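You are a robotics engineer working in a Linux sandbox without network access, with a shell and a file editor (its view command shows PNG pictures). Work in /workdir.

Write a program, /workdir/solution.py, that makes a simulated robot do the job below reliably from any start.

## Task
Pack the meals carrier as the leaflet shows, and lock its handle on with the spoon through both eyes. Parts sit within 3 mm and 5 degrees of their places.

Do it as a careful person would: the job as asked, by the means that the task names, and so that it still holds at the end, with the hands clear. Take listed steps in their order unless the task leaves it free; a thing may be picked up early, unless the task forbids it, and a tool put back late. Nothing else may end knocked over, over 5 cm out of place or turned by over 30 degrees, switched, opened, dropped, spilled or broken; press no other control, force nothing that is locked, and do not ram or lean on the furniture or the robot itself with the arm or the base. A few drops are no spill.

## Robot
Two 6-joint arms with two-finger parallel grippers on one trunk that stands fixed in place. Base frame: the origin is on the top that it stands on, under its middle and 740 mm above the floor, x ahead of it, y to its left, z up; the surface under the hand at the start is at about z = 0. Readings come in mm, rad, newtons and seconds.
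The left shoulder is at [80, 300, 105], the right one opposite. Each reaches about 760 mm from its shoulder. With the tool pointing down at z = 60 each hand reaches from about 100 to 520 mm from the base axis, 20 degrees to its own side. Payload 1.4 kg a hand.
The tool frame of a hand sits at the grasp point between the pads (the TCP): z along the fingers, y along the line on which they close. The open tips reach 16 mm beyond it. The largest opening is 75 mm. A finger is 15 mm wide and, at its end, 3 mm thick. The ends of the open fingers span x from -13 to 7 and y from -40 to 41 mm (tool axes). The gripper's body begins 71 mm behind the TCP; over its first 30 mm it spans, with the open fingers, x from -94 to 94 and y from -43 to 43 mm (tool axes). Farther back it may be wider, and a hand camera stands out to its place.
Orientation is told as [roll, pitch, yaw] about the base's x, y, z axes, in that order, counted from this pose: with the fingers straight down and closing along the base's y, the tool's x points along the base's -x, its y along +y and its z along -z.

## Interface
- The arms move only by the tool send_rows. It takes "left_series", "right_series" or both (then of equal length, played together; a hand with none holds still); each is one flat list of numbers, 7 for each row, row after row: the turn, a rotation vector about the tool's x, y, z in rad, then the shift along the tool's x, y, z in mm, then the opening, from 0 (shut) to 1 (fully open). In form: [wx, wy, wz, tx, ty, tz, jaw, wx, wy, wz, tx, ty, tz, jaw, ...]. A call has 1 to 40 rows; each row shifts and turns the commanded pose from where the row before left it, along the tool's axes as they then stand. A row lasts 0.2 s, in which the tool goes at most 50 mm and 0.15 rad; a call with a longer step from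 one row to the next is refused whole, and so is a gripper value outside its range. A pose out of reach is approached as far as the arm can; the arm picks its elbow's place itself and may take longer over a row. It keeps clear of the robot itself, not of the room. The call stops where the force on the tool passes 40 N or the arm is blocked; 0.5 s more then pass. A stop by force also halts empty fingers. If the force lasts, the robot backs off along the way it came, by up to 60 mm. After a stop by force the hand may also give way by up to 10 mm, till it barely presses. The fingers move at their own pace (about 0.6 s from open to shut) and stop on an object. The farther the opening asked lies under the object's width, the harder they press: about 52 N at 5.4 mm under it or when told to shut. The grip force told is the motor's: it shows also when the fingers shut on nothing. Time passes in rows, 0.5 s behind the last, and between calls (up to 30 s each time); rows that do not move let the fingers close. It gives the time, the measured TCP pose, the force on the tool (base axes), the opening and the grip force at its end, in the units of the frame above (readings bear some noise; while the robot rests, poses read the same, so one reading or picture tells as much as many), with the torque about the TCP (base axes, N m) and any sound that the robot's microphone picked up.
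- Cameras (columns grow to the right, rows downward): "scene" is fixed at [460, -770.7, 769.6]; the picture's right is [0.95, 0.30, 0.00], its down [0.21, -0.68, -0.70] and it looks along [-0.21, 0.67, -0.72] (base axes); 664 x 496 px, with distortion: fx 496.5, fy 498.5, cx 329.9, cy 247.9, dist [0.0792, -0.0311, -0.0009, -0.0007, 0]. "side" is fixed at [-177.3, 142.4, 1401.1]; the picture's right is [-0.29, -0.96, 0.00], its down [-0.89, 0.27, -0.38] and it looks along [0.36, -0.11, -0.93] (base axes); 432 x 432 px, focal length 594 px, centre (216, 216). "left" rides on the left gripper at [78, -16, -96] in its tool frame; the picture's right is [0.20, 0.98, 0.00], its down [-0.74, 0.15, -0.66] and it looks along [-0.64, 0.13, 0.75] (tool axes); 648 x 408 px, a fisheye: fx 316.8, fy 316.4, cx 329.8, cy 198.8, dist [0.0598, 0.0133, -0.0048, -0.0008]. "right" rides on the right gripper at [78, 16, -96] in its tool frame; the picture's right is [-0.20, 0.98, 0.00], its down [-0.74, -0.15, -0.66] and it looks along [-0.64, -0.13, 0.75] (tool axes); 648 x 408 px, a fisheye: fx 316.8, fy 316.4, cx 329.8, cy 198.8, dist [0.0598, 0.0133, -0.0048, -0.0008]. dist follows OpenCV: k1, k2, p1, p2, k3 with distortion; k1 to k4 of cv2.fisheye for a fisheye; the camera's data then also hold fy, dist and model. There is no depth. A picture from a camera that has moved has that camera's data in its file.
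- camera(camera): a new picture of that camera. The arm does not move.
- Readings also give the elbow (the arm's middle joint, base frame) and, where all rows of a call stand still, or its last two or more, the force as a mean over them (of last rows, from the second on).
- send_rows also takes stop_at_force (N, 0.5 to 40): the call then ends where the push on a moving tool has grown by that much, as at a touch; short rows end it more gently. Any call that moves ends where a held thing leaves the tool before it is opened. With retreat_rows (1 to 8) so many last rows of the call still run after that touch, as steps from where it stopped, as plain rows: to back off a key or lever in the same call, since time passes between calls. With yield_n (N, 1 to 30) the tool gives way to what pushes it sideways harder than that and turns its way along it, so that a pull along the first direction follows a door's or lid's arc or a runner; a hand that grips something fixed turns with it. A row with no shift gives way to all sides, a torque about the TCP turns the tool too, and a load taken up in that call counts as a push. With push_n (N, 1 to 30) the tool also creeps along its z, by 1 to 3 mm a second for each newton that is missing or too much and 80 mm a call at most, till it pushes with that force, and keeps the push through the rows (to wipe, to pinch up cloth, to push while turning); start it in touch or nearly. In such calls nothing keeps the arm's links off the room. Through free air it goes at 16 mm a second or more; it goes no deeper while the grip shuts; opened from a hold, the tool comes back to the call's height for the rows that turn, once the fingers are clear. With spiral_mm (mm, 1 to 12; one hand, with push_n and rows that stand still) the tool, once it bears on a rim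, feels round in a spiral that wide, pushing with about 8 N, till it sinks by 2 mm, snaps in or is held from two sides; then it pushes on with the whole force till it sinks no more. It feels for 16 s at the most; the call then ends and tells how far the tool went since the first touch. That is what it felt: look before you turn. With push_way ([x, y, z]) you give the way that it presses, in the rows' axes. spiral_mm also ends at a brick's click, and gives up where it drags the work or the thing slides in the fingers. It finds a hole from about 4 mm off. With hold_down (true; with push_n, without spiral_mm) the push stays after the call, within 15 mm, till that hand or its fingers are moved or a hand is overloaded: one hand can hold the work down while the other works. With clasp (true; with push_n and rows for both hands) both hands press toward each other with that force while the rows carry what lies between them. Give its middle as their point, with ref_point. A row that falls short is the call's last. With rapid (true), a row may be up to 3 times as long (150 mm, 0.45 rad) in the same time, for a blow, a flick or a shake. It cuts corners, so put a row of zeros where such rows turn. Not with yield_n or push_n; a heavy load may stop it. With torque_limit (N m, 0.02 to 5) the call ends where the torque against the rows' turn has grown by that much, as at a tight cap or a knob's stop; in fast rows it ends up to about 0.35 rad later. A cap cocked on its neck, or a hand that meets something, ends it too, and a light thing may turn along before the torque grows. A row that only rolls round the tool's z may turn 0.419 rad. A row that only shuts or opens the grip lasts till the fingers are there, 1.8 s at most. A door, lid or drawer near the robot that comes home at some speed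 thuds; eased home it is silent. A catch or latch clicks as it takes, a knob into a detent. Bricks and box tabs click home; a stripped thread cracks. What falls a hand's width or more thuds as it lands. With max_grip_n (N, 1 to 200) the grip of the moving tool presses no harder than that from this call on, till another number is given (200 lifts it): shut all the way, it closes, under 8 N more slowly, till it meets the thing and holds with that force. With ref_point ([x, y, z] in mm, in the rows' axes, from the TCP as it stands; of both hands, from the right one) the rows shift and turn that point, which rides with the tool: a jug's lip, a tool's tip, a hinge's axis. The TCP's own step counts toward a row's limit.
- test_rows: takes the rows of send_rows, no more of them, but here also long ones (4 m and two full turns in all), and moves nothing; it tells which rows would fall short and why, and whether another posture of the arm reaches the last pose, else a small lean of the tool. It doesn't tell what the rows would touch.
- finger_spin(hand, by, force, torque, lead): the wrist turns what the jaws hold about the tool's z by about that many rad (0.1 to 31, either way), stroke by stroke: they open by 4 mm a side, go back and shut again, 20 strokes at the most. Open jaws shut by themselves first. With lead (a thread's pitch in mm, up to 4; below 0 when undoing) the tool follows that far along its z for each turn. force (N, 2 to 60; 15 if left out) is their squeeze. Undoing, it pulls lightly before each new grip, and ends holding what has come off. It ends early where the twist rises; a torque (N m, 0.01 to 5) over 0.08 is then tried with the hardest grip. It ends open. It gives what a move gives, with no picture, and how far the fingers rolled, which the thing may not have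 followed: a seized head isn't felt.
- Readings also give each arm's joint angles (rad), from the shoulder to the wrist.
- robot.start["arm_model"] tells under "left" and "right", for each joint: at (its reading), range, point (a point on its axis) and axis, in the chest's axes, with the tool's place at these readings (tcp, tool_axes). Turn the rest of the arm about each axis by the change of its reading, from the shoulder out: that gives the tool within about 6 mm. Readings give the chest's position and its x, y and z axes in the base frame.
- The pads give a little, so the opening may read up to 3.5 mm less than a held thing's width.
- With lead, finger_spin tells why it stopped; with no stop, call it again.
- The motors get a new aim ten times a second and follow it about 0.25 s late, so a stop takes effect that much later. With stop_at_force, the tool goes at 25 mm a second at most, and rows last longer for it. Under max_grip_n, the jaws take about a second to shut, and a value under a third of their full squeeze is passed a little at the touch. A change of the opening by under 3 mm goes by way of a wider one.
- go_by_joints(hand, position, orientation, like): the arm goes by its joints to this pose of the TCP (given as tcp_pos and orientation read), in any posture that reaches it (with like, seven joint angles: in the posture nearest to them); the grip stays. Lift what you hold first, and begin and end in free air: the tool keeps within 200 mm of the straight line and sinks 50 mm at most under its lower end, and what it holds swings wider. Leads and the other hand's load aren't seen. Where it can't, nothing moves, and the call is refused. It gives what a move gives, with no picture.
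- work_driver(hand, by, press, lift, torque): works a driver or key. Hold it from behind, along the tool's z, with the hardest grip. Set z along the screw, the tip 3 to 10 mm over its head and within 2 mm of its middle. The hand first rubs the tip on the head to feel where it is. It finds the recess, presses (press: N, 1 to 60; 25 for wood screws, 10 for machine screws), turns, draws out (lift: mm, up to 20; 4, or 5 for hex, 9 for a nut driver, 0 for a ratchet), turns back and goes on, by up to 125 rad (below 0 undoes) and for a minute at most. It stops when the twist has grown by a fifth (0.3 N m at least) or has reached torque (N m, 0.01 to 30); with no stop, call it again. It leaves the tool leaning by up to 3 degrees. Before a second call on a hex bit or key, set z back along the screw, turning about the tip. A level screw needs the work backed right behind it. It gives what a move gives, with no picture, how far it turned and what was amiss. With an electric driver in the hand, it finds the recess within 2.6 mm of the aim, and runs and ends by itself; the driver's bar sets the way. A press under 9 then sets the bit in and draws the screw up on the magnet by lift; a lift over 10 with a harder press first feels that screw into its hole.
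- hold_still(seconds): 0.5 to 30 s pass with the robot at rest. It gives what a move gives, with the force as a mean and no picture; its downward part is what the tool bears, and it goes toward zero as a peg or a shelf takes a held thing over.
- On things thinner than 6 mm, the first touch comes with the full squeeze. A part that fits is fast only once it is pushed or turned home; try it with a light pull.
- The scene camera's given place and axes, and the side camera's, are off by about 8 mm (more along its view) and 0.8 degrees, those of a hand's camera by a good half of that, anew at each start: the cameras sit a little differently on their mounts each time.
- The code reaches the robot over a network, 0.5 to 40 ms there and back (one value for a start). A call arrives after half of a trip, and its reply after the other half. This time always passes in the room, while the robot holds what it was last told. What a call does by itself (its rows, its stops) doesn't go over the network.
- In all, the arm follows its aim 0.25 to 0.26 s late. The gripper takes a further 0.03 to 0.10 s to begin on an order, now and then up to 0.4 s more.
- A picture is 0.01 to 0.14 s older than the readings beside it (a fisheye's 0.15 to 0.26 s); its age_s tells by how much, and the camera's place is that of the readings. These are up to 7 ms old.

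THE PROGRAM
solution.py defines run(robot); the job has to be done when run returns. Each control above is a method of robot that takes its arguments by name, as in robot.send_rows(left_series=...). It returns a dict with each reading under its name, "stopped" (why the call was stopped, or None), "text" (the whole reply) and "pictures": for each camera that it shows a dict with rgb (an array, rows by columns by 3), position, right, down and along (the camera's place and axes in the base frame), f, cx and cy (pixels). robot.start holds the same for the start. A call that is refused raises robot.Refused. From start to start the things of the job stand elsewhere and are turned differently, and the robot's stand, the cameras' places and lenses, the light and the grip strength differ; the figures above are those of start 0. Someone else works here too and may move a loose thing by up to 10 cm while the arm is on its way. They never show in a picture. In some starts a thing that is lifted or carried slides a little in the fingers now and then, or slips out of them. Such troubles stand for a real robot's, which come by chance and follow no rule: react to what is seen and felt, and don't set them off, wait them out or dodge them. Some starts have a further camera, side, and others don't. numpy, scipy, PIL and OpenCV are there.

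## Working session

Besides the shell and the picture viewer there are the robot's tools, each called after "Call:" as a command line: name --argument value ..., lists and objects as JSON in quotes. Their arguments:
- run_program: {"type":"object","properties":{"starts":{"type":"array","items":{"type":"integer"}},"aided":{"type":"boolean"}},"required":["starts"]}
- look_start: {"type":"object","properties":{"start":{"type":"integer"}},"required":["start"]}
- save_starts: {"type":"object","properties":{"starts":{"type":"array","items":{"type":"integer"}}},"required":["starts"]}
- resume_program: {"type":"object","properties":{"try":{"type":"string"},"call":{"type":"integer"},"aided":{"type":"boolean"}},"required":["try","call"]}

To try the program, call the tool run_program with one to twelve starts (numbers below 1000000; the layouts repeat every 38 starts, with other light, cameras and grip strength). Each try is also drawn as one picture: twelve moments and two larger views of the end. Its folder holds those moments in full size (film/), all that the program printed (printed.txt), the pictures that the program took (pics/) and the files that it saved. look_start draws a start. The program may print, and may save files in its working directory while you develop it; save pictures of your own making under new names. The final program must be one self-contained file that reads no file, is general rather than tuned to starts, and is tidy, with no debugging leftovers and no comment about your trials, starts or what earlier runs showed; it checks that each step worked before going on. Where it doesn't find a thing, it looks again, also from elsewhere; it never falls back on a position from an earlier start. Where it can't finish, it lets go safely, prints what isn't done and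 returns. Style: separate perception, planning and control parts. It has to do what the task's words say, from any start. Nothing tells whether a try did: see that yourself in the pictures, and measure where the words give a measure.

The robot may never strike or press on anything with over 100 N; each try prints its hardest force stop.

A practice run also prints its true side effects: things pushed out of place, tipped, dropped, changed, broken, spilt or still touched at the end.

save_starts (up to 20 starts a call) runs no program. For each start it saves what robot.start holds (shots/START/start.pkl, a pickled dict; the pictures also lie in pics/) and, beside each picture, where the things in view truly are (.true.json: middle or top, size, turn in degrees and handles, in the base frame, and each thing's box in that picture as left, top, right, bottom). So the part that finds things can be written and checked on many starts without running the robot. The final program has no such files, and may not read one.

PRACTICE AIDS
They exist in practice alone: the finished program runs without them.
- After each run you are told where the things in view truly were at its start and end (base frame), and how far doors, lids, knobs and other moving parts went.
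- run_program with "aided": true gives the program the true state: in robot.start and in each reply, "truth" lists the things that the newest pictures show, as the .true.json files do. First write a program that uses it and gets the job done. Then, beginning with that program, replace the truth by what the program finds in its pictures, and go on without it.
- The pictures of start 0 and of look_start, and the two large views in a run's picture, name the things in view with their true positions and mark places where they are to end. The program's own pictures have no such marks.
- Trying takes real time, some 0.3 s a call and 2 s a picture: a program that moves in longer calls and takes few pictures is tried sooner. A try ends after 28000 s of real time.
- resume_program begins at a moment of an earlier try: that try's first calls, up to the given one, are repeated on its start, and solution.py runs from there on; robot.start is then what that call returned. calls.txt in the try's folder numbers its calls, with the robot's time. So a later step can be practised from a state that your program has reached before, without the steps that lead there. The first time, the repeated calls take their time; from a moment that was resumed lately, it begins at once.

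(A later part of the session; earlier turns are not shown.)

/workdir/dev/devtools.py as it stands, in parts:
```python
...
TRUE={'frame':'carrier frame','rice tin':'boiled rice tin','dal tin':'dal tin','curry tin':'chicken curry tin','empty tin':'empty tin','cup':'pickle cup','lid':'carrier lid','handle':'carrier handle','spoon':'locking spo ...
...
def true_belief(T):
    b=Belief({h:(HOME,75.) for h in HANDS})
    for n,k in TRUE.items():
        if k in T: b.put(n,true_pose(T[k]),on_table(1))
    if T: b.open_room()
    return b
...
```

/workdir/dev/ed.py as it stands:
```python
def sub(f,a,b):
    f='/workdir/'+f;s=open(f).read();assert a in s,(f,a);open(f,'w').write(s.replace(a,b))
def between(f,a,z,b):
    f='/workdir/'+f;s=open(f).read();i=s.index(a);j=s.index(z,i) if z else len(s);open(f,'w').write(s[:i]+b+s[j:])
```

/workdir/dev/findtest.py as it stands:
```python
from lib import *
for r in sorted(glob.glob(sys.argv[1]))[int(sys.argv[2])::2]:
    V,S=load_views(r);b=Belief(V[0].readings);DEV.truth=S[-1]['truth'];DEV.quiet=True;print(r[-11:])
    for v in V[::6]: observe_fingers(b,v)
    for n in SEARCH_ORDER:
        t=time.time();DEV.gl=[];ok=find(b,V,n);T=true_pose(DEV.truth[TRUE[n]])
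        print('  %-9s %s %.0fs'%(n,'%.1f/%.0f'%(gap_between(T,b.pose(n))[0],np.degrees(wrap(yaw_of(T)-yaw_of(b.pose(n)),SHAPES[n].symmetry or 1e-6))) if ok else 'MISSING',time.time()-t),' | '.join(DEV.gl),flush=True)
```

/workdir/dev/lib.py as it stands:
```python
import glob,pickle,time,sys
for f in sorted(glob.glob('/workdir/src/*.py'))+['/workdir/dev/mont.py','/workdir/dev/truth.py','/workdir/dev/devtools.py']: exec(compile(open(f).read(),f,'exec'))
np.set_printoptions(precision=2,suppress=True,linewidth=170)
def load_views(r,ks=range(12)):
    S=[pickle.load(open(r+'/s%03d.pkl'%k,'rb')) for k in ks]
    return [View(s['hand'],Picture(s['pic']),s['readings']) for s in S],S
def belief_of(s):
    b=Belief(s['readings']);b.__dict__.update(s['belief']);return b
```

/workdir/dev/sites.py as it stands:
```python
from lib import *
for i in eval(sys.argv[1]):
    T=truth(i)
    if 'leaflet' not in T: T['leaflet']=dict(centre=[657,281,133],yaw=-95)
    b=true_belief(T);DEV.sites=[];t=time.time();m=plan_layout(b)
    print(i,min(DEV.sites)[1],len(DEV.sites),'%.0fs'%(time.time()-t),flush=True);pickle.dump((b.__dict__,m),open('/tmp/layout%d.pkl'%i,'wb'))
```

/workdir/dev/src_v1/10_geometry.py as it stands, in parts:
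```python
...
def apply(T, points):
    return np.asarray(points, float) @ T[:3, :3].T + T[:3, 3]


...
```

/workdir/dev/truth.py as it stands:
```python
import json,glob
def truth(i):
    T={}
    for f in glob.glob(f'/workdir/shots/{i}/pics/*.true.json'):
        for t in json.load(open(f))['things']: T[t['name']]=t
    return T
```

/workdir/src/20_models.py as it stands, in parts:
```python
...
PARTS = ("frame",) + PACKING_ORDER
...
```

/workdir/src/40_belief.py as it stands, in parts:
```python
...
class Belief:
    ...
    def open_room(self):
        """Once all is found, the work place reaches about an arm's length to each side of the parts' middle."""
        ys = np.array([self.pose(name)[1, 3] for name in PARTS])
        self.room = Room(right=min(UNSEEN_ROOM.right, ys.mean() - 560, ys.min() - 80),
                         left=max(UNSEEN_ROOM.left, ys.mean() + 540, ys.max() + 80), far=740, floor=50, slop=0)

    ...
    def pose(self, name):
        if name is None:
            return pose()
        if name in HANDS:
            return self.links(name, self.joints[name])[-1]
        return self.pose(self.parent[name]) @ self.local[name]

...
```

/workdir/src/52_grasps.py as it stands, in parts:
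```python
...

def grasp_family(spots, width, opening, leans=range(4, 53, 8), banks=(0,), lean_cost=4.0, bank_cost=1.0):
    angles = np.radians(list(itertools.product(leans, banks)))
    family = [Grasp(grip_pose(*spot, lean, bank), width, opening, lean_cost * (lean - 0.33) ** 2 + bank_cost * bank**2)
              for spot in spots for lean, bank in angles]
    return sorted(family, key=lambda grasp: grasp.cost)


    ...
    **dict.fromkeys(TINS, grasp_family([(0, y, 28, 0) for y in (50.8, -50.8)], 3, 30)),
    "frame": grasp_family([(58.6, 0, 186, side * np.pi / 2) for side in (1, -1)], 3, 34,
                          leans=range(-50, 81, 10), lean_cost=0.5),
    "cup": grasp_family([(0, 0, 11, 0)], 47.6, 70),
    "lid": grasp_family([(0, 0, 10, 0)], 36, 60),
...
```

```bash
cd /workdir; ls runs; ls runs/009*/ runs/009*/film | head -40; cat dev/mont.py; cat dev/survey_opt.py
```

```text
003_start2
004_start5
005_start20
006_start20
007_start37
008_start37
009_start37
010_start17
010_start9
011_start37
012_start37
013_start37
014_start39
014_start42
014_start43
014_start45
014_start47
014_start53
014_start54
014_start59
014_start60
014_start69
014_start71
014_start72
runs/009_start37/:
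calls.txt
ck_cup.pkl
ck_curry.pkl
ck_dal.pkl
ck_empty.pkl
ck_handle.pkl
ck_lid.pkl
ck_rice.pkl
ck_spoon.pkl
film
film.png
log.pkl
pics
printed.txt
s000.pkl
s001.pkl
s002.pkl
s003.pkl
s004.pkl
s005.pkl
s006.pkl
s007.pkl
s008.pkl
s009.pkl
s010.pkl
s011.pkl
s012.pkl
s013.pkl
s014.pkl
s015.pkl
s016.pkl
s017.pkl
s018.pkl
s019.pkl
s020.pkl
s021.pkl
s022.pkl
s023.pkl
s024.pkl
import numpy as np,cv2
def mont(ims,name,cols=3,labels=None,scale=1):
    H=max(i.shape[0] for i in ims);W=max(i.shape[1] for i in ims);out=[]
    for k,im in enumerate(ims):
        o=np.zeros((H,W,3),np.uint8);o[:im.shape[0],:im.shape[1]]=im if im.ndim==3 else im[...,None]
        if scale!=1:o=cv2.resize(o,None,fx=scale,fy=scale,interpolation=cv2.INTER_CUBIC if scale>1 else cv2.INTER_AREA)
        if labels is not None: cv2.putText(o,str(labels[k]),(4,16),0,.5,(255,255,0),1,cv2.LINE_AA)
        out.append(o)
    while len(out)%cols: out.append(out[0]*0)
    cv2.imwrite('/workdir/dev/'+name,np.vstack([np.hstack(out[k:k+cols]) for k in range(0,len(out),cols)])[...,::-1])
def plot(x,y,title='',line=False,size=(300,280),c=None):
    W,H=size;im=np.full((H,W,3),255,np.uint8);x=np.asarray(x,float);y=np.asarray(y,float)
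    x0,x1,y0,y1=x.min(),x.max()+1e-9,y.min(),y.max()+1e-9
    X=lambda v:int(30+(v-x0)/(x1-x0)*(W-40));Y=lambda v:int(H-20-(v-y0)/(y1-y0)*(H-40))
    for a,b,hor in((x0,x1,0),(y0,y1,1)):
        s=10**np.floor(np.log10((b-a)/3));s*=[1,2,5][int((b-a)/s>8)+int((b-a)/s>16)]
        for v in np.arange(np.ceil(a/s),b/s)*s:
            col=(120,)*3 if abs(v)<1e-9 else (220,)*3
            if hor: cv2.line(im,(30,Y(v)),(W,Y(v)),col);cv2.putText(im,'%g'%round(v,4),(0,Y(v)+4),0,.35,(0,0,0))
            else: cv2.line(im,(X(v),15),(X(v),H-20),col);cv2.putText(im,'%g'%round(v,4),(X(v)-8,H-5),0,.35,(0,0,0))
    for k in range(len(x)):
        cv2.circle(im,(X(x[k]),Y(y[k])),2,(0,0,200) if c is None else [(0,0,200),(220,0,0),(0,150,0),(200,120,0)][int(c[k])%4],-1)
        if line and k: cv2.line(im,(X(x[k-1]),Y(y[k-1])),(X(x[k]),Y(y[k])),(0,0,200))
    cv2.putText(im,title,(35,12),0,.42,(200,0,0));return im
from lib import *
from scipy.ndimage import uniform_filter
HOME=np.array([0,-0.3,1.3,1.3,np.pi/2,0])
xs=np.arange(40,700,20.);ys=np.arange(-260,740,20.);G=np.stack([*np.meshgrid(xs,ys,indexing='ij'),np.full((len(xs),len(ys)),25.)],-1);X=G.reshape(-1,3)
Wt=((G[...,0]>110)&(G[...,0]<620)&(G[...,1]>-160)&(G[...,1]<670))*np.where(G[...,1]<0,.5,1)*np.where(G[...,0]>500,.5,1)*np.where(G[...,1]>520,.6,1)
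h='left'
def ok(q):
    if joint_margin(q)<.1 or abs(q[4]-1.57)>1.15: return False
    L=link_poses(h,q);H=np.vstack([palm_balls(h,L[-1]),finger_balls(L[-1],75)]);A=link_balls(L);B=np.vstack([H,A[8:]])
    if (B[:,2]-B[:,3]).min()<265 or (B[:,1]+B[:,3]).max()>405 or (B[:,1]-B[:,3]).min()<-60 or (B[:,0]+B[:,3]).max()>520: return False
    if (np.hypot(B[:,0],B[:,1])-B[:,3]).min()<90 or q[1]>.25: return False
    return (np.linalg.norm(H[:,None,:3]-A[:12,:3],axis=2)-H[:,3:]-A[:12,3]).min()>35
def qual(q):
    L=link_poses(h,q);C=L[-1]@camera_mount(h);eye=C[:3,3];u=P.project(apply(inverse(C),X))
    v=P.contains(u,14)&~gripper_hides(apply(inverse(L[-1]),X),camera_mount(h)[:3,3],75)&~balls_hide(link_balls(L),X,eye)
    d=np.linalg.norm(X-eye,axis=1);s=((eye[2]-25)/d*400/d).reshape(G.shape[:2])
    return np.clip((uniform_filter(v.reshape(G.shape[:2]).astype(float),6)-.6)/.4,0,1)**2*s
P=Picture(pickle.load(open('../shots/0/start.pkl','rb'))['pictures']['left'])
rng=np.random.default_rng(1);Q=[]
while len(Q)<2500:
    q=rng.uniform([-.3,-1,.6,.6,.4,-2],[1.2,.3,2,1.45,2.75,2])
    if ok(q): Q.append(q)
S=np.array([qual(q) for q in Q]);f=lambda t:(Wt*-1/(.5+t)).sum((-1,-2))/Wt.sum()
N=5;sel=list(range(N))
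for it in range(6*N):
    k=it%N;sel[k]=int(np.argmax(f(S[sel].sum(0)-S[sel[k]]+S)))
qs=[Q[k] for k in sel];ss=[S[k] for k in sel]
for it in range(4000):
    k=it%N;q=(qs[k]+rng.normal(size=6)*.07).round(2)
    if ok(q):
        s=qual(q)
        if f(sum(ss)-ss[k]+s)>f(sum(ss)): qs[k],ss[k]=q,s
o=np.argsort([q[5] for q in qs])
for k in o: print(qs[k].round(2).tolist(),(tool_pose(h,qs[k])@camera_mount(h))[:3,2:].T.ravel())
print((sum(ss)[::-2,::-2]*10).astype(int))
```

```bash
cd /workdir/dev && export OMP_NUM_THREADS=1 OPENBLAS_NUM_THREADS=1 && cat > t2.py <<'E'
from lib import *
for i in range(38):
    T=truth(i)
    if 'leaflet' not in T: T['leaflet']=dict(centre=[657,281,133],yaw=-95)
    b=true_belief(T);ys=np.array([b.pose(n)[1,3] for n in PARTS])
    O=[(t['centre'][1]+max(t['size'][:2])/2,k,t['centre'],t['size']) for k,t in T.items() if k not in TRUE.values() and 'centre' in t]
    print(i,'mean %d min %d max %d'%(ys.mean(),ys.min(),ys.max()),'bowl',apply(b.pose('spoon'),(83,0,0))[:2].round(),max(O) if O else '')
E
python t2.py
```

```text
0 mean -35 min -446 max 294 bowl [ 465. -355.] 
1 mean 75 min -356 max 424 bowl [ 440. -234.] (-590.0, 'steel saucer', [170.0, -640.0, 6.0], [100.0, 100.0, 12.0])
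2 mean 99 min -207 max 544 bowl [ 425. -263.] 
3 mean -8 min -451 max 336 bowl [ 443. -354.] 
4 mean 76 min -313 max 516 bowl [ 386. -173.] 
5 mean 0 min -445 max 361 bowl [ 337. -394.] 
6 mean 71 min -233 max 464 bowl [ 449. -304.] (-590.0, 'steel saucer', [170.0, -640.0, 6.0], [100.0, 100.0, 12.0])
7 mean -151 min -529 max 224 bowl [ 407. -489.] 
8 mean -96 min -493 max 239 bowl [ 387. -427.] 
9 mean 195 min -139 max 579 bowl [ 387. -196.] (-490.0, 'steel saucer', [170.0, -540.0, 6.0], [100.0, 100.0, 12.0])
10 mean -108 min -551 max 271 bowl [ 352. -438.] 
11 mean 56 min -329 max 385 bowl [ 499. -346.] 
12 mean -140 min -558 max 223 bowl [ 422. -469.] 
13 mean -19 min -436 max 329 bowl [ 463. -385.] 
14 mean 20 min -428 max 348 bowl [ 450. -355.] 
15 mean 216 min -140 max 601 bowl [ 453. -148.] (-490.0, 'steel saucer', [170.0, -540.0, 6.0], [100.0, 100.0, 12.0])
16 mean 253 min -172 max 638 bowl [453. -95.] (-390.0, 'steel saucer', [170.0, -440.0, 6.0], [100.0, 100.0, 12.0])
17 mean 227 min -88 max 560 bowl [ 431. -113.] (-490.0, 'steel saucer', [170.0, -540.0, 6.0], [100.0, 100.0, 12.0])
18 mean -3 min -400 max 379 bowl [ 485. -297.] 
19 mean 205 min -122 max 494 bowl [ 423. -203.] (-490.0, 'steel saucer', [170.0, -540.0, 6.0], [100.0, 100.0, 12.0])
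20 mean 33 min -372 max 368 bowl [ 364. -264.] 
21 mean 56 min -363 max 415 bowl [ 431. -255.] (-590.0, 'steel saucer', [170.0, -640.0, 6.0], [100.0, 100.0, 12.0])
22 mean 63 min -334 max 428 bowl [ 479. -285.] (-590.0, 'steel saucer', [170.0, -640.0, 6.0], [100.0, 100.0, 12.0])
23 mean 4 min -358 max 440 bowl [ 451. -322.] 
24 mean -2 min -360 max 370 bowl [ 385. -406.] 
25 mean -6 min -407 max 384 bowl [ 435. -280.] 
26 mean 22 min -367 max 369 bowl [ 464. -264.] 
27 mean 55 min -270 max 399 bowl [ 450. -228.] (-590.0, 'steel saucer', [170.0, -640.0, 6.0], [100.0, 100.0, 12.0])
28 mean -8 min -331 max 386 bowl [ 442. -336.] 
29 mean -60 min -436 max 344 bowl [ 436. -430.] 
30 mean -117 min -536 max 268 bowl [ 418. -440.] 
31 mean 314 min -60 max 638 bowl [489.   9.] (-390.0, 'steel saucer', [170.0, -440.0, 6.0], [100.0, 100.0, 12.0])
32 mean 59 min -365 max 439 bowl [ 386. -249.] (-590.0, 'steel saucer', [170.0, -640.0, 6.0], [100.0, 100.0, 12.0])
33 mean -18 min -387 max 378 bowl [ 455. -365.] 
34 mean 112 min -251 max 441 bowl [ 414. -327.] 
35 mean -10 min -434 max 370 bowl [ 440. -363.] 
36 mean 5 min -333 max 351 bowl [ 355. -414.] 
37 mean 81 min -323 max 458 bowl [ 406. -283.] (-590.0, 'steel saucer', [170.0, -640.0, 6.0], [100.0, 100.0, 12.0])
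```

View /workdir/dev/scenes24.png

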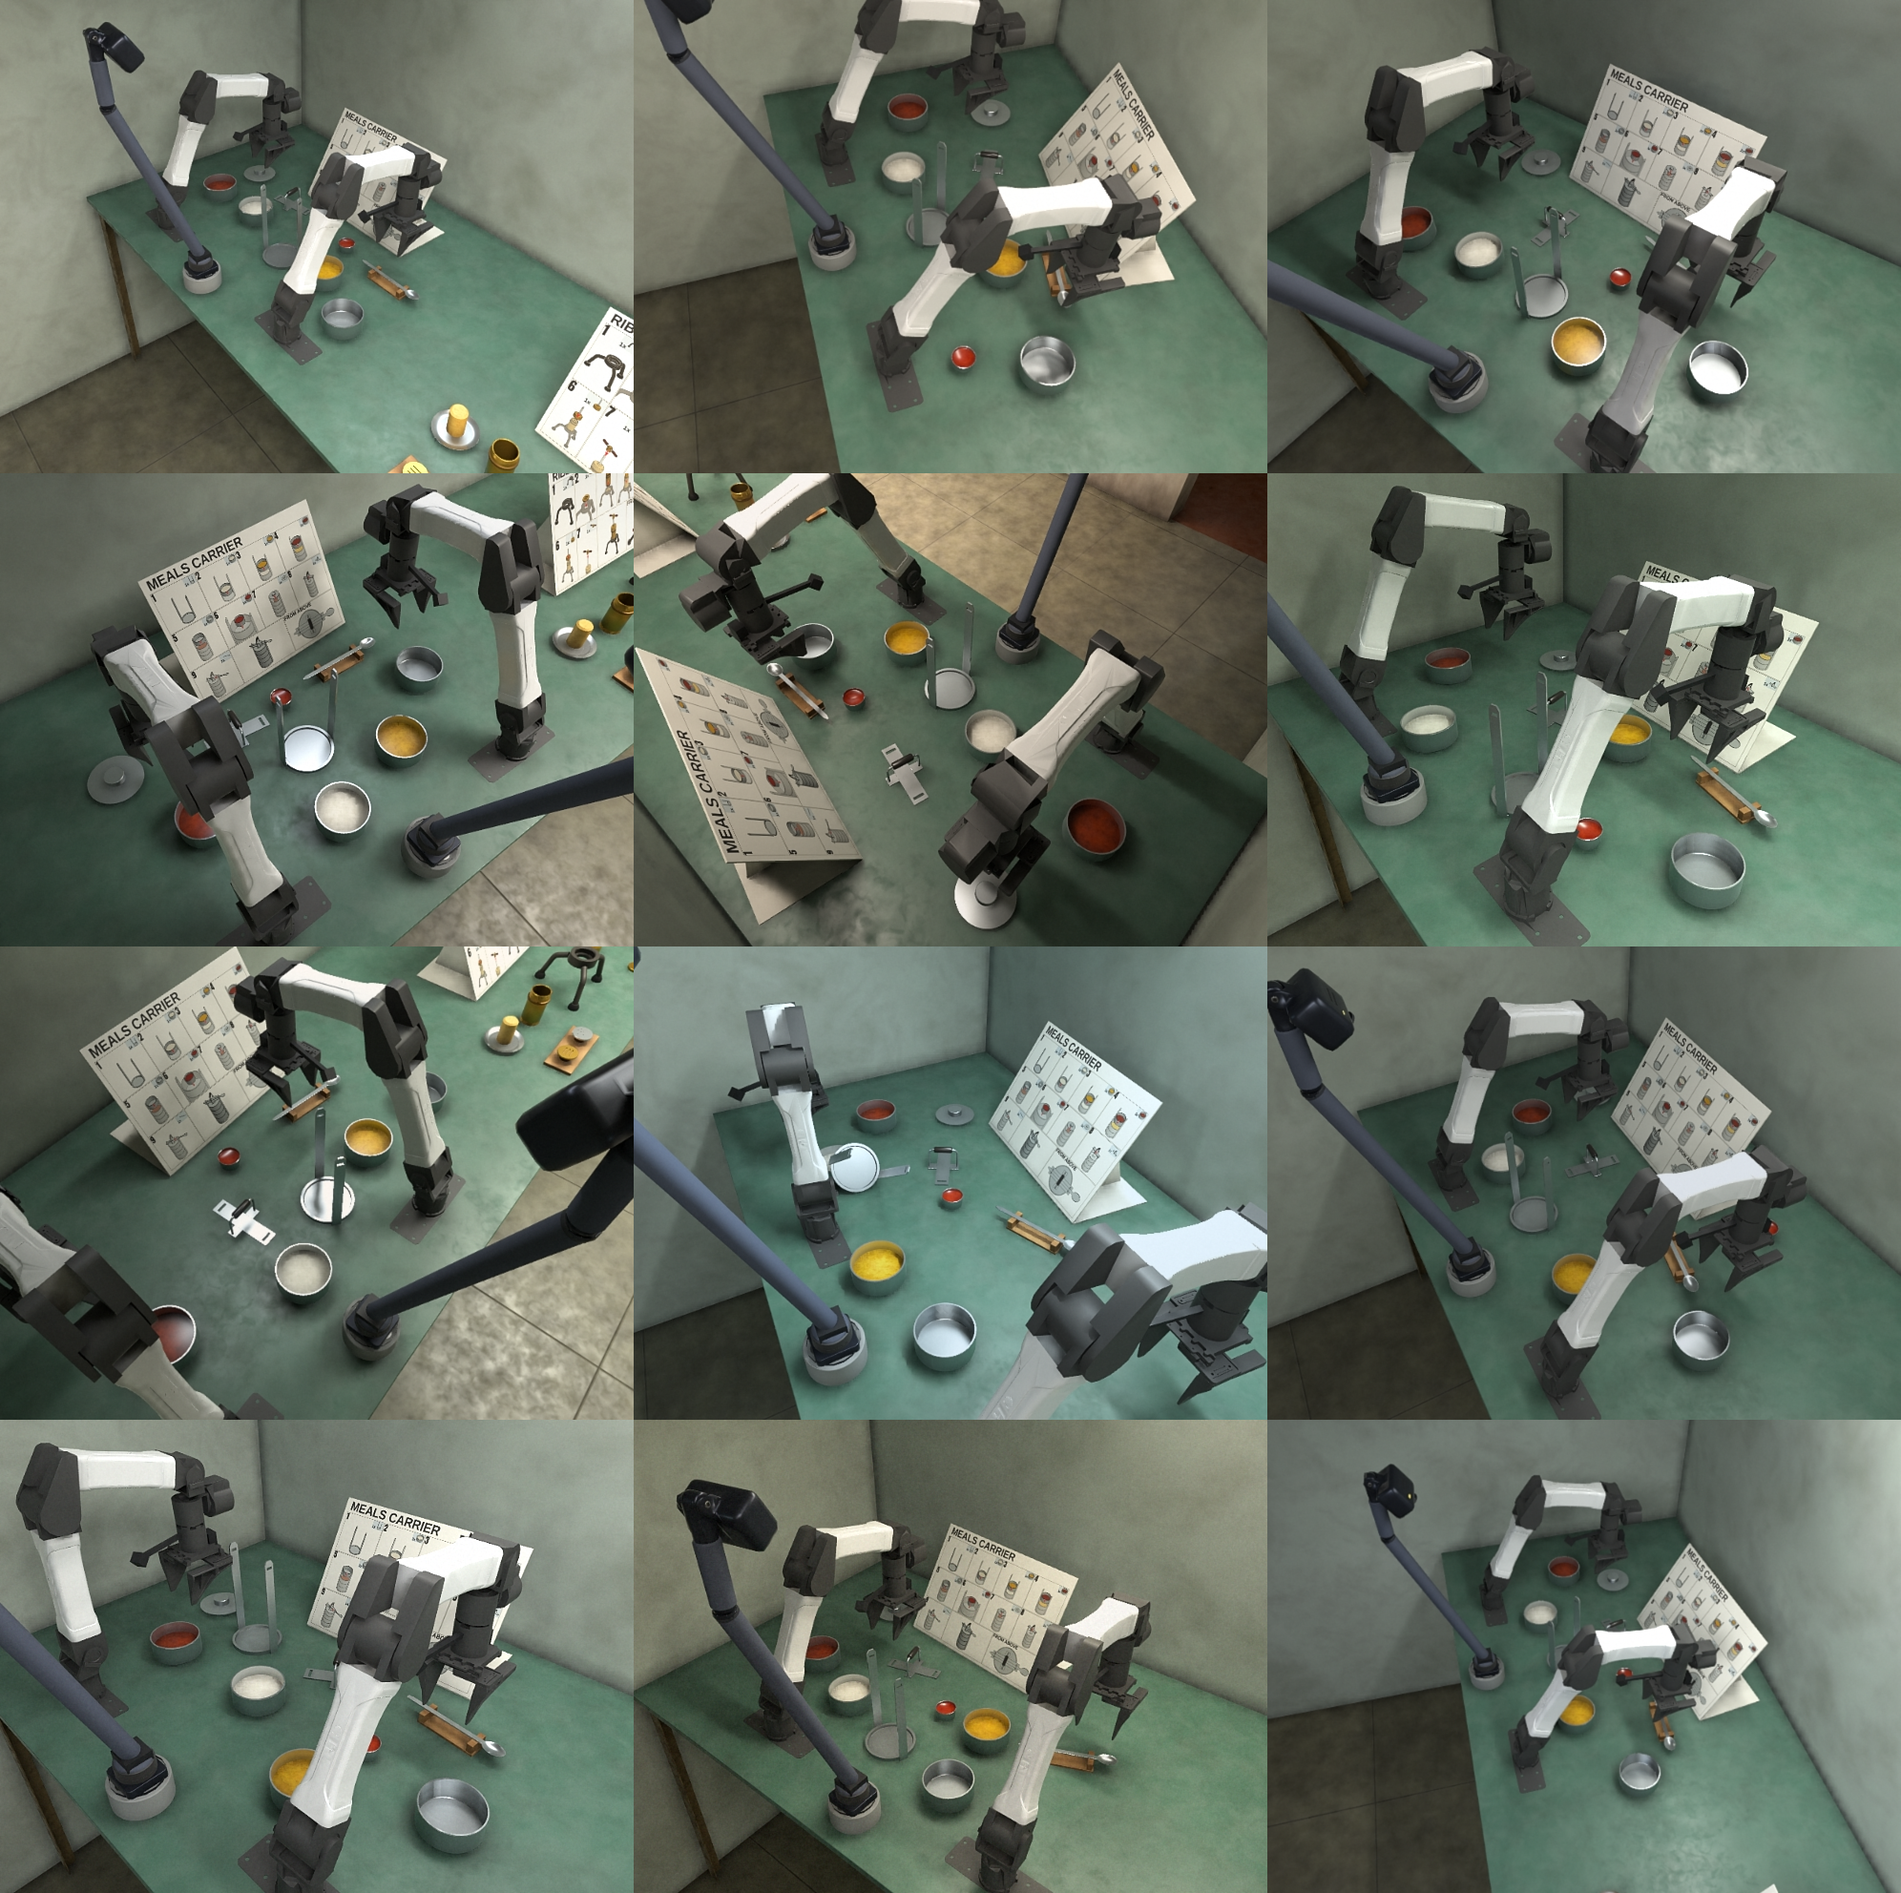

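```bash
cd /workdir/dev && export OMP_NUM_THREADS=1 OPENBLAS_NUM_THREADS=1 && python - <<'E'
from ed import *
sub('src/40_belief.py','ys.mean() - 560','ys.mean() - 615')
sub('src/52_grasps.py','''    "frame": grasp_family([(58.6, 0, 186, side * np.pi / 2) for side in (1, -1)], 3, 34,
                          leans=range(-50, 81, 10), lean_cost=0.5),
''','''    "frame": (grasp_family([(58.6, 0, 186, np.pi / 2), (58.6, 0, 186, -np.pi / 2)], 3, 34, range(-50, 81, 10), lean_cost=0.5)
              + grasp_family([(58.6, 0, 186, 0), (58.6, 0, 186, np.pi)], 20, 50, range(0, 61, 10), lean_cost=0.5, cost=1)),
''')
sub('src/52_grasps.py','''lean_cost=4.0, bank_cost=1.0):''','''lean_cost=4.0, bank_cost=1.0, cost=0.0):''')
sub('src/52_grasps.py','''width, opening, lean_cost * (lean''','''width, opening, cost + lean_cost * (lean''')
E
(timeout 570 python sites.py 'range(0,38,2)' > /tmp/o1 2>&1 & timeout 570 python sites.py 'range(1,38,2)' > /tmp/o2 2>&1; wait); sort -n /tmp/o1 /tmp/o2
```

```text
0 tot 6.2 frame(380,0,63) [0.5 1.1 0.6 1.  0.1 3.1 0.4 0.6 1.7] 3 17s
1 tot 6.5 cup(315,165,14) frame(390,40,37) [0.  1.1 1.  0.8 0.9 0.4 3.1 0.4 0.4 0.5] 4 20s
2 tot 6.4 frame(300,80,49) [0.4 1.8 0.8 1.3 0.1 3.1 0.4 3.5 0.6] 3 16s
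3 tot 6.6 frame(400,-70,39) [0.2 0.9 0.4 1.  0.1 3.3 1.1 1.1 1.3] 4 18s
4 tot 5.2  [1.3 1.  0.4 1.3 3.5 0.4 1.  1.1] 3 14s
5 tot 6.8 frame(320,30,57) [3.6 0.9 0.5 0.9 0.1 3.1 0.4 0.4 1. ] 4 19s
6 tot 5.2  [1.8 0.4 1.  0.1 3.1 0.4 1.2 1. ] 2 14s
7 tot 9.7 frame(300,80,63) [4.  1.1 0.7 0.9 0.3 3.4 0.4 1.4 2.2] 6 30s
8 tot 8.2 frame(280,210,86) [0.1 1.4 2.8 1.7 2.  3.1 0.5 0.6 1.7] 5 33s
9 tot 5.3 frame(285,185,27) frame(350,170,64) [1.9 2.1 1.4 1.3 0.4 3.1 0.4 0.4 0.3] 3 15s
10 tot 9.7 frame(310,80,76) [0.3 1.2 0.4 1.3 0.1 3.2 0.4 0.8 3.7] 6 18s
11 tot 8.0 cup(345,236,-19) frame(310,100,78) [0.  0.1 1.2 0.8 0.9 0.2 3.2 0.4 1.2 1.5] 5 20s
12 tot 12.2 frame(440,-40,40) [0.3 1.2 0.8 0.9 0.4 3.9 1.5 1.2 4.2] 8 34s
13 tot 8.1 frame(390,-50,77) [0.3 0.9 0.5 0.9 0.1 3.7 0.9 0.9 2.3] 5 22s
14 tot 7.1 frame(270,50,64) [0.4 1.2 0.4 1.2 0.2 3.2 0.4 0.3 1.9] 4 15s
15 tot 5.8 frame(195,185,-149) frame(270,180,72) [1.7 1.3 1.4 2.1 0.4 3.3 0.4 0.5 0.5] 3 18s
16 tot 6.1 frame(370,210,50) [0.1 2.1 1.1 0.9 0.2 3.7 0.4 0.4 0.8] 3 14s
17 tot 4.0  [2.1 1.1 1.3 0.4 3.2 1.1 0.5 0.4] 2 10s
18 tot 7.3 frame(390,170,46) [0.1 1.4 0.9 1.  2.4 3.7 0.4 0.6 1.3] 4 24s
19 tot 6.0 frame(250,160,87) [1.1 1.6 1.2 0.9 0.4 4.2 0.6 0.6 0.5] 3 22s
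20 tot 6.5 frame(310,0,55) [0.3 1.3 0.4 0.9 0.1 3.4 0.4 0.4 1.5] 4 17s
21 tot 5.9 frame(195,71,176) frame(230,140,60) [1.5 1.2 0.8 2.  0.4 3.2 0.6 0.9 0.5] 3 16s
22 tot 8.9 frame(285,78,-13) frame(320,60,74) [2.9 1.3 0.4 0.9 0.2 3.2 0.4 0.4 3. ] 6 17s
23 tot 11.9 frame(410,160,72) [0.1 1.5 1.3 1.1 1.6 3.1 0.4 0.8 4.7] 8 29s
24 tot 8.3 frame(310,-10,89) [0.3 0.8 0.6 0.4 0.2 3.2 0.4 0.5 3.2] 5 17s
25 tot 6.9 frame(320,0,54) [0.1 1.  0.4 0.9 0.1 4.8 0.4 0.4 1.1] 4 25s
26 tot 6.3 frame(320,10,55) [0.1 0.9 0.3 1.1 0.1 3.4 0.4 1.  1. ] 3 20s
27 tot 4.4  [0.9 0.4 0.4 0.1 3.2 0.5 0.4 1.4] 2 11s
28 tot 8.4 frame(340,240,68) [0.1 1.9 1.2 1.1 2.9 3.6 0.5 0.4 2. ] 5 34s
29 tot 7.9 frame(290,190,56) [0.1 0.9 1.3 1.3 1.4 4.6 0.4 0.6 1.4] 5 29s
30 tot 8.1 frame(400,120,56) [0.4 1.7 1.8 1.1 2.2 4.5 0.4 0.5 1.7] 5 22s
31 tot 10.5 frame(310,50,74) [5.7 1.  0.7 0.8 0.1 3.2 0.6 0.6 2.6] 7 28s
32 tot 6.4 frame(330,30,42) [1.3 1.7 0.7 1.  0.1 4.  0.4 0.8 0.8] 4 15s
33 tot 7.5 frame(410,130,70) [0.1 1.1 1.  1.  1.3 4.  0.4 0.9 1.1] 4 25s
34 tot 10.6 frame(180,110,79) [1.1 1.6 0.8 0.4 0.2 3.1 1.1 0.6 3.9] 7 37s
35 tot 8.3 frame(280,70,64) [0.1 1.  0.4 1.  0.2 3.1 0.4 4.8 1. ] 5 18s
36 tot 6.7 frame(390,-40,43) [0.3 1.  0.4 1.2 0.2 3.1 0.8 1.4 1.6] 4 16s
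37 tot 4.7 frame(310,90,63) [0.1 1.4 0.7 0.9 0.4 3.3 0.4 0.4 0.5] 2 12s
```

```bash
cd /workdir/dev && export OMP_NUM_THREADS=1 OPENBLAS_NUM_THREADS=1 && (timeout 575 python findtest.py '/workdir/runs/014_*' 0 > /tmp/o1 2>&1 & timeout 575 python findtest.py '/workdir/runs/014_*' 1 > /tmp/o2 2>&1; wait); cat /tmp/o1 /tmp/o2 | cut -c1-230
```

```text
014_start39
  dal tin   1.5/-0 4s s0.62 d8 m0.88 t0.75 f-1.46/56
  curry tin 2.1/0 3s s0.51 d7 m0.84 t0.96 f0.98/55
  cup       3.3/0 2s s0.50 d1 m0.85 t0.67 f-0.85/68
  leaflet   0.8/-0 13s s0.43 d2 m0.93
  rice tin  1.5/0 3s s0.61 d2 m0.74 t0.97 f-1.95/30
  empty tin 2.0/0 3s s0.61 d1 m0.78 t0.94 f1.34/51
  frame     0.4/0 13s s0.54 d1 m0.80 t0.76 f-0.62/60
  spoon     1.1/0 6s s0.42 d1 m0.93
  rest      0.6/0 4s s0.44 d1 m0.77
  handle    1.4/0 3s s0.58 d2 m0.91
  lid       2.4/0 2s s0.60 d2 m0.83 t0.93
014_start43
  dal tin   1.4/-0 3s s0.51 d5 m0.77 t0.67 f-0.20/61
  curry tin 0.6/0 2s s0.59 d1 m0.88 t0.93 f1.19/55
  cup       2.7/0 2s s0.54 d1 m0.72 t0.68 f-0.71/35
  leaflet   1.3/-0 12s s0.39 d1 m0.93
  rice tin  0.2/0 2s s0.61 d3 m0.74 t0.99 f-1.28/17
  empty tin 1.4/-0 2s s0.60 d1 m0.76 t0.93 f1.50/33
  frame     1.2/-0 12s s0.48 d0 m0.81 t0.81 f-0.35/71
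  spoon     1.5/0 6s s0.48 d3 m0.92
  rest      0.8/0 4s s0.35 d1 m0.74
  handle    1.3/0 3s s0.57 d2 m0.93
  lid       1.4/-0 2s s0.69 d1 m0.85 t0.91
014_start47
  dal tin   2.4/0 3s s0.56 d13 m0.80 t0.85 f-1.01/60
  curry tin 3.9/-0 2s s0.55 d5 m0.75 t0.94 f0.96/39
  cup       3.1/0 2s s0.55 d1 m0.86 t0.65 f-0.99/77
  leaflet   3.0/-0 14s s0.42 d6 m0.92
  rice tin  3.6/-0 4s s0.65 d482 m0.00 t0.93 f1.11/75 | s0.64 d482 m0.00 t0.93 f1.11/76 | s0.61 d5 m0.61 t0.96 f-1.75/42 | s0.55 d171 m0.47 t0.82 f-0.94/7 | s0.51 d2 m0.61 t0.96 f-1.75/42 | s0.50 d182 m0.00
  empty tin 0.8/-0 3s s0.62 d338 m0.00 t0.92 f-0.40/8 | s0.60 d2 m0.82 t0.91 f1.08/75
  frame     3.0/-0 14s s0.62 d2 m0.79 t0.91 f1.05/38
  spoon     0.5/-1 7s s0.47 d1 m0.92
  rest      0.7/-1 4s s0.32 d3 m0.78
  handle    3.5/-1 3s s0.55 d4 m0.92
  lid       5.0/-0 2s s0.61 d5 m0.82 t0.83
014_start54
  dal tin   3.0/0 3s s0.58 d6 m0.84 t0.95 f-0.93/51
  curry tin 4.0/0 3s s0.58 d3 m0.78 t0.93 f0.82/40
  cup       4.0/0 2s s0.54 d3 m0.84 t0.59 f-0.86/66
  leaflet   0.2/1 14s s0.43 d3 m0.91
  rice tin  3.7/0 4s s0.59 d2 m0.68 t0.98 f-1.72/50 | s0.58 d547 m0.00 t0.84 f1.54/39 | s0.57 d2 m0.68 t0.98 f-1.72/50 | s0.54 d547 m0.00 t0.84 f1.55/39 | s0.54 d180 m0.00 | s0.49 d178 m0.44 t0.85 f-1.69/39
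  empty tin 1.8/0 3s s0.63 d5 m0.82 t0.94 f1.57/39
  frame     2.5/-0 14s s0.58 d7 m0.82 t0.91 f0.98/71
  spoon     1.5/0 7s s0.41 d2 m0.92
  rest      0.5/0 4s s0.32 d533 m0.19 | s0.31 d461 m0.26 | s0.30 d1 m0.75
  handle    2.7/-0 3s s0.46 d2 m0.86
  lid       4.0/-0 2s s0.67 d4 m0.83 t0.88
014_start60
  dal tin   3.9/0 3s s0.62 d15 m0.75 t0.77 f-0.11/60
  curry tin 4.8/0 2s s0.51 d10 m0.79 t0.95 f1.76/43
  cup       1.4/-0 2s s0.58 d3 m0.79 t0.67 f-0.81/53
  leaflet   1.8/1 15s s0.36 d2 m0.91
  rice tin  3.2/0 4s s0.58 d579 m0.00 t0.88 f1.49/43 | s0.56 d579 m0.00 t0.88 f1.49/43 | s0.55 d5 m0.65 t0.94 f-0.79/17 | s0.52 d253 m0.52 t0.83 f-0.86/53 | s0.48 d147 m0.00 | s0.46 d161 m0.00
  empty tin 3.6/0 3s s0.62 d4 m0.74 t0.94 f1.48/43
  frame     1.6/0 15s s0.52 d3 m0.57 t0.85 f0.69/59 | s0.48 d52 m0.21 t0.98 f2.01/15 | s0.40 d1 m0.57 t0.85 f0.69/59 | s0.23 d359 m0.00 | s0.22 d351 m0.00 | s0.22 d76 m0.00
  spoon     1.5/0 8s s0.47 d1 m0.94
  rest      2.3/0 4s s0.36 d2 m0.81
  handle    2.6/1 4s s0.52 d5 m0.92
  lid       3.4/0 2s s0.64 d5 m0.79 t0.84
014_start71
  dal tin   3.5/0 4s s0.61 d20 m0.80 t0.82 f0.30/50
  curry tin 2.3/-0 2s s0.60 d1 m0.90 t0.93 f1.59/53
  cup       1.5/-0 2s s0.55 d1 m0.74 t0.72 f-0.76/31
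  leaflet   1.0/0 15s s0.35 d3 m0.93
  rice tin  1.4/-0 3s s0.61 d2 m0.79 t0.98 f-1.07/55
  empty tin 1.8/-0 3s s0.59 d4 m0.75 t0.92 f1.43/52
  frame     1.8/0 14s s0.49 d0 m0.77 t0.88 f-0.19/74
  spoon     1.5/0 7s s0.48 d3 m0.89
  rest      1.3/0 4s s0.41 d3 m0.75
  handle    0.5/0 3s s0.57 d1 m0.93
  lid       2.6/0 2s s0.75 d3 m0.89 t0.89
014_start42
  dal tin   3.2/-0 5s s0.43 d48 m0.41 t0.69 f-1.36/32 | s0.40 d29 m0.68 t0.66 f-0.75/45 | s0.31 d25 m0.65 t0.66 f-1.77/45 | s0.18 d40 m0.69 t0.73 f-0.77/60 | s0.13 d23 m0.69 t0.72 f-1.36/60 | s0.12 d437 m0.00 t0.04 f-1.68/52
  curry tin 5.4/0 3s s0.48 d4 m0.69 t0.79 f0.90/44 | s0.45 d4 m0.73 t0.80 f0.80/45
  cup       3.6/-0 2s s0.60 d1 m0.83 t0.76 f-0.82/55
  leaflet   0.8/1 13s s0.40 d1 m0.92
  rice tin  3.4/-0 3s s0.55 d2 m0.63 t0.94 f-1.60/52 | s0.55 d2 m0.63 t0.94 f-1.58/52 | s0.55 d549 m0.00 t0.76 f1.55/16 | s0.50 d233 m0.00 | s0.50 d549 m0.00 t0.76 f1.57/16 | s0.42 d231 m0.00
  empty tin 2.8/-0 3s s0.60 d4 m0.85 t0.87 f1.55/16
  frame     3.4/0 13s s0.45 d4 m0.81 t0.81 f2.95/45
  spoon     2.2/0 6s s0.39 d2 m0.90
  rest      1.1/-0 4s s0.33 d670 m0.05 | s0.31 d3 m0.75
  handle    1.4/1 3s s0.58 d2 m0.90
  lid       1.7/-0 2s s0.58 d1 m0.82 t0.78
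014_start45
  dal tin   0.8/-0 3s s0.50 d8 m0.89 t0.65 f-1.16/48
  curry tin 1.0/-0 2s s0.57 d5 m0.91 t0.94 f1.24/39
  cup       5.1/0 1s s0.56 d2 m0.84 t0.61 f-0.76/59
  leaflet   1.1/0 13s s0.40 d2 m0.94
  rice tin  1.3/-0 4s s0.62 d156 m0.47 t0.94 f-0.70/43 | s0.60 d553 m0.00 t0.90 f1.70/37 | s0.60 d285 m0.44 t0.95 f-1.02/38 | s0.59 d162 m0.46 t0.94 f-0.94/32 | s0.58 d285 m0.43 t0.95 f-1.04/38 | s0.56 d3 m0.64 t0.97 f-1.28/45
  empty tin 2.0/0 3s s0.66 d397 m0.00 t0.98 f-0.68/43 | s0.63 d2 m0.72 t0.97 f1.70/37
  frame     0.6/-0 13s s0.59 d1 m0.79 t0.96 f-0.88/61
  spoon     1.7/-0 7s s0.41 d3 m0.91
  rest      0.8/-0 4s s0.29 d2 m0.73
  handle    0.7/1 3s s0.56 d2 m0.91
  lid       0.9/0 2s s0.82 d1 m0.89 t0.95
014_start53
  dal tin   2.8/0 3s s0.55 d14 m0.85 t0.72 f-1.03/86
  curry tin 3.4/-0 2s s0.53 d3 m0.77 t0.88 f1.27/41
  cup       2.6/-0 2s s0.50 d1 m0.77 t0.67 f-0.83/89
  leaflet   0.6/-0 14s s0.48 d3 m0.91
  rice tin  1.4/-0 4s s0.69 d499 m0.00 t0.95 f1.23/58 | s0.66 d166 m0.46 t0.99 f-3.05/29 | s0.64 d499 m0.00 t0.95 f1.23/58 | s0.63 d172 m0.46 t0.99 f-0.83/23 | s0.58 d3 m0.66 t0.95 f-1.12/33 | s0.58 d268 m0.51 t0.96 f-0.88/45
  empty tin 1.3/-0 3s s0.70 d2 m0.75 t0.98 f1.26/58
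  frame     2.2/-0 13s s0.60 d4 m0.81 t0.97 f0.82/47
  spoon     1.3/0 7s s0.42 d1 m0.93
  rest      1.0/0 4s s0.37 d2 m0.74
  handle    1.5/-0 3s s0.56 d2 m0.92
  lid       3.0/-0 2s s0.63 d2 m0.76 t0.95
014_start59
  dal tin   3.7/0 3s s0.60 d9 m0.78 t0.88 f-0.69/56
  curry tin 2.0/-0 2s s0.61 d2 m0.87 t0.92 f1.44/41
  cup       2.9/0 2s s0.55 d1 m0.82 t0.57 f-0.91/68
  leaflet   0.5/0 14s s0.34 d6 m0.92
  rice tin  1.0/-0 3s s0.60 d4 m0.81 t0.96 f-1.70/70
  empty tin 1.9/0 3s s0.60 d0 m0.74 t0.93 f1.07/49
  frame     1.5/-0 14s s0.50 d3 m0.77 t0.91 f0.73/49
  spoon     1.0/0 7s s0.39 d213 m0.58 | s0.38 d1 m0.91
  rest      1.1/0 4s s0.35 d0 m0.76
  handle    2.8/-0 3s s0.50 d2 m0.87
  lid       2.0/-0 3s s0.63 d3 m0.80 t0.86
014_start69
  dal tin   1.2/-0 4s s0.52 d1 m0.79 t0.92 f-0.76/57
  curry tin 10.3/0 4s s0.50 d2 m0.63 t0.92 f0.81/31 | s0.41 d2 m0.62 t0.92 f0.83/31 | s0.11 d709 m0.00 t0.02 f1.10/60 | s0.10 d711 m0.00 t0.02 f1.17/60 | s0.10 d41 m0.63 t0.92 f0.84/31 | s0.08 d201 m0.00 t0.01 f-0.82/37
  cup       7.4/0 3s s0.52 d0 m0.70 t0.63 f-0.82/42 | s0.50 d4 m0.70 t0.62 f-0.78/42 | s0.22 d903 m0.00 t0.15 f-1.21/37 | s0.20 d929 m0.00 t0.13 f-1.24/32 | s0.16 d757 m0.00 t0.10 f-1.09/10 | s0.12 d744 m0.00 t0.02 f-0.36/39
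  leaflet   2.0/-0 16s s0.36 d6 m0.91
  rice tin  357.6/-0 4s s0.55 d536 m0.00 t0.94 f1.32/61 | s0.54 d539 m0.00 t0.94 f1.32/60 | s0.54 d358 m0.60 t0.91 f-0.73/38 | s0.52 d348 m0.59 t0.90 f-0.74/38 | s0.40 d56 m0.42 t0.95 f-0.91/15 | s0.34 d351 m0.51 t0.89 f-0.73/38
  empty tin 1.1/0 3s s0.57 d6 m0.71 t0.98 f1.15/60 | s0.53 d0 m0.73 t0.98 f1.12/60
  frame     MISSING 14s s0.22 d105 m0.28 t0.99 f-0.75/7 | s0.20 d942 m0.00 | s0.20 d703 m0.00 | s0.20 d755 m0.00 | s0.19 d505 m0.00 | s0.19 d660 m0.00
  spoon     2.1/1 7s s0.47 d8 m0.92
  rest      2.7/0 4s s0.37 d6 m0.73
  handle    3.8/-0 3s s0.51 d5 m0.86
  lid       MISSING 3s s0.34 d370 m0.41 t0.99 | s0.33 d359 m0.00 | s0.29 d375 m0.00 | s0.23 d385 m0.00 | s0.18 d1067 m0.00 | s0.17 d1145 m0.00
014_start72
  dal tin   2.2/-0 3s s0.52 d5 m0.79 t0.66 f-1.30/63
  curry tin 4.1/0 3s s0.47 d4 m0.79 t0.88 f1.07/55
  cup       2.4/0 2s s0.52 d2 m0.82 t0.62 f-1.03/59
  leaflet   0.7/0 14s s0.39 d1 m0.91
  rice tin  2.7/0 4s s0.55 d3 m0.63 t0.83 f-1.24/29 | s0.53 d375 m0.53 t0.96 f-0.94/45 | s0.52 d365 m0.00 | s0.52 d364 m0.00 t0.93 f1.01/56 | s0.50 d373 m0.51 t0.96 f-0.94/47 | s0.48 d157 m0.38 t0.90 f-0.88/13
  empty tin 0.9/-0 4s s0.51 d674 m0.00 t0.87 f-0.95/45 | s0.48 d669 m0.00 t0.87 f-0.96/47 | s0.47 d1 m0.00 | s0.47 d2 m0.68 t0.84 f1.00/56 | s0.44 d209 m0.00 t0.82 f-0.85/13 | s0.41 d209 m0.00
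  frame     2.1/0 13s s0.49 d4 m0.78 t0.80 f0.11/50
  spoon     0.7/-0 7s s0.43 d1 m0.87
  rest      0.4/-0 4s s0.35 d1 m0.75
  handle    0.8/0 3s s0.58 d1 m0.91
  lid       2.0/-0 3s s0.50 d3 m0.78 t0.87
```

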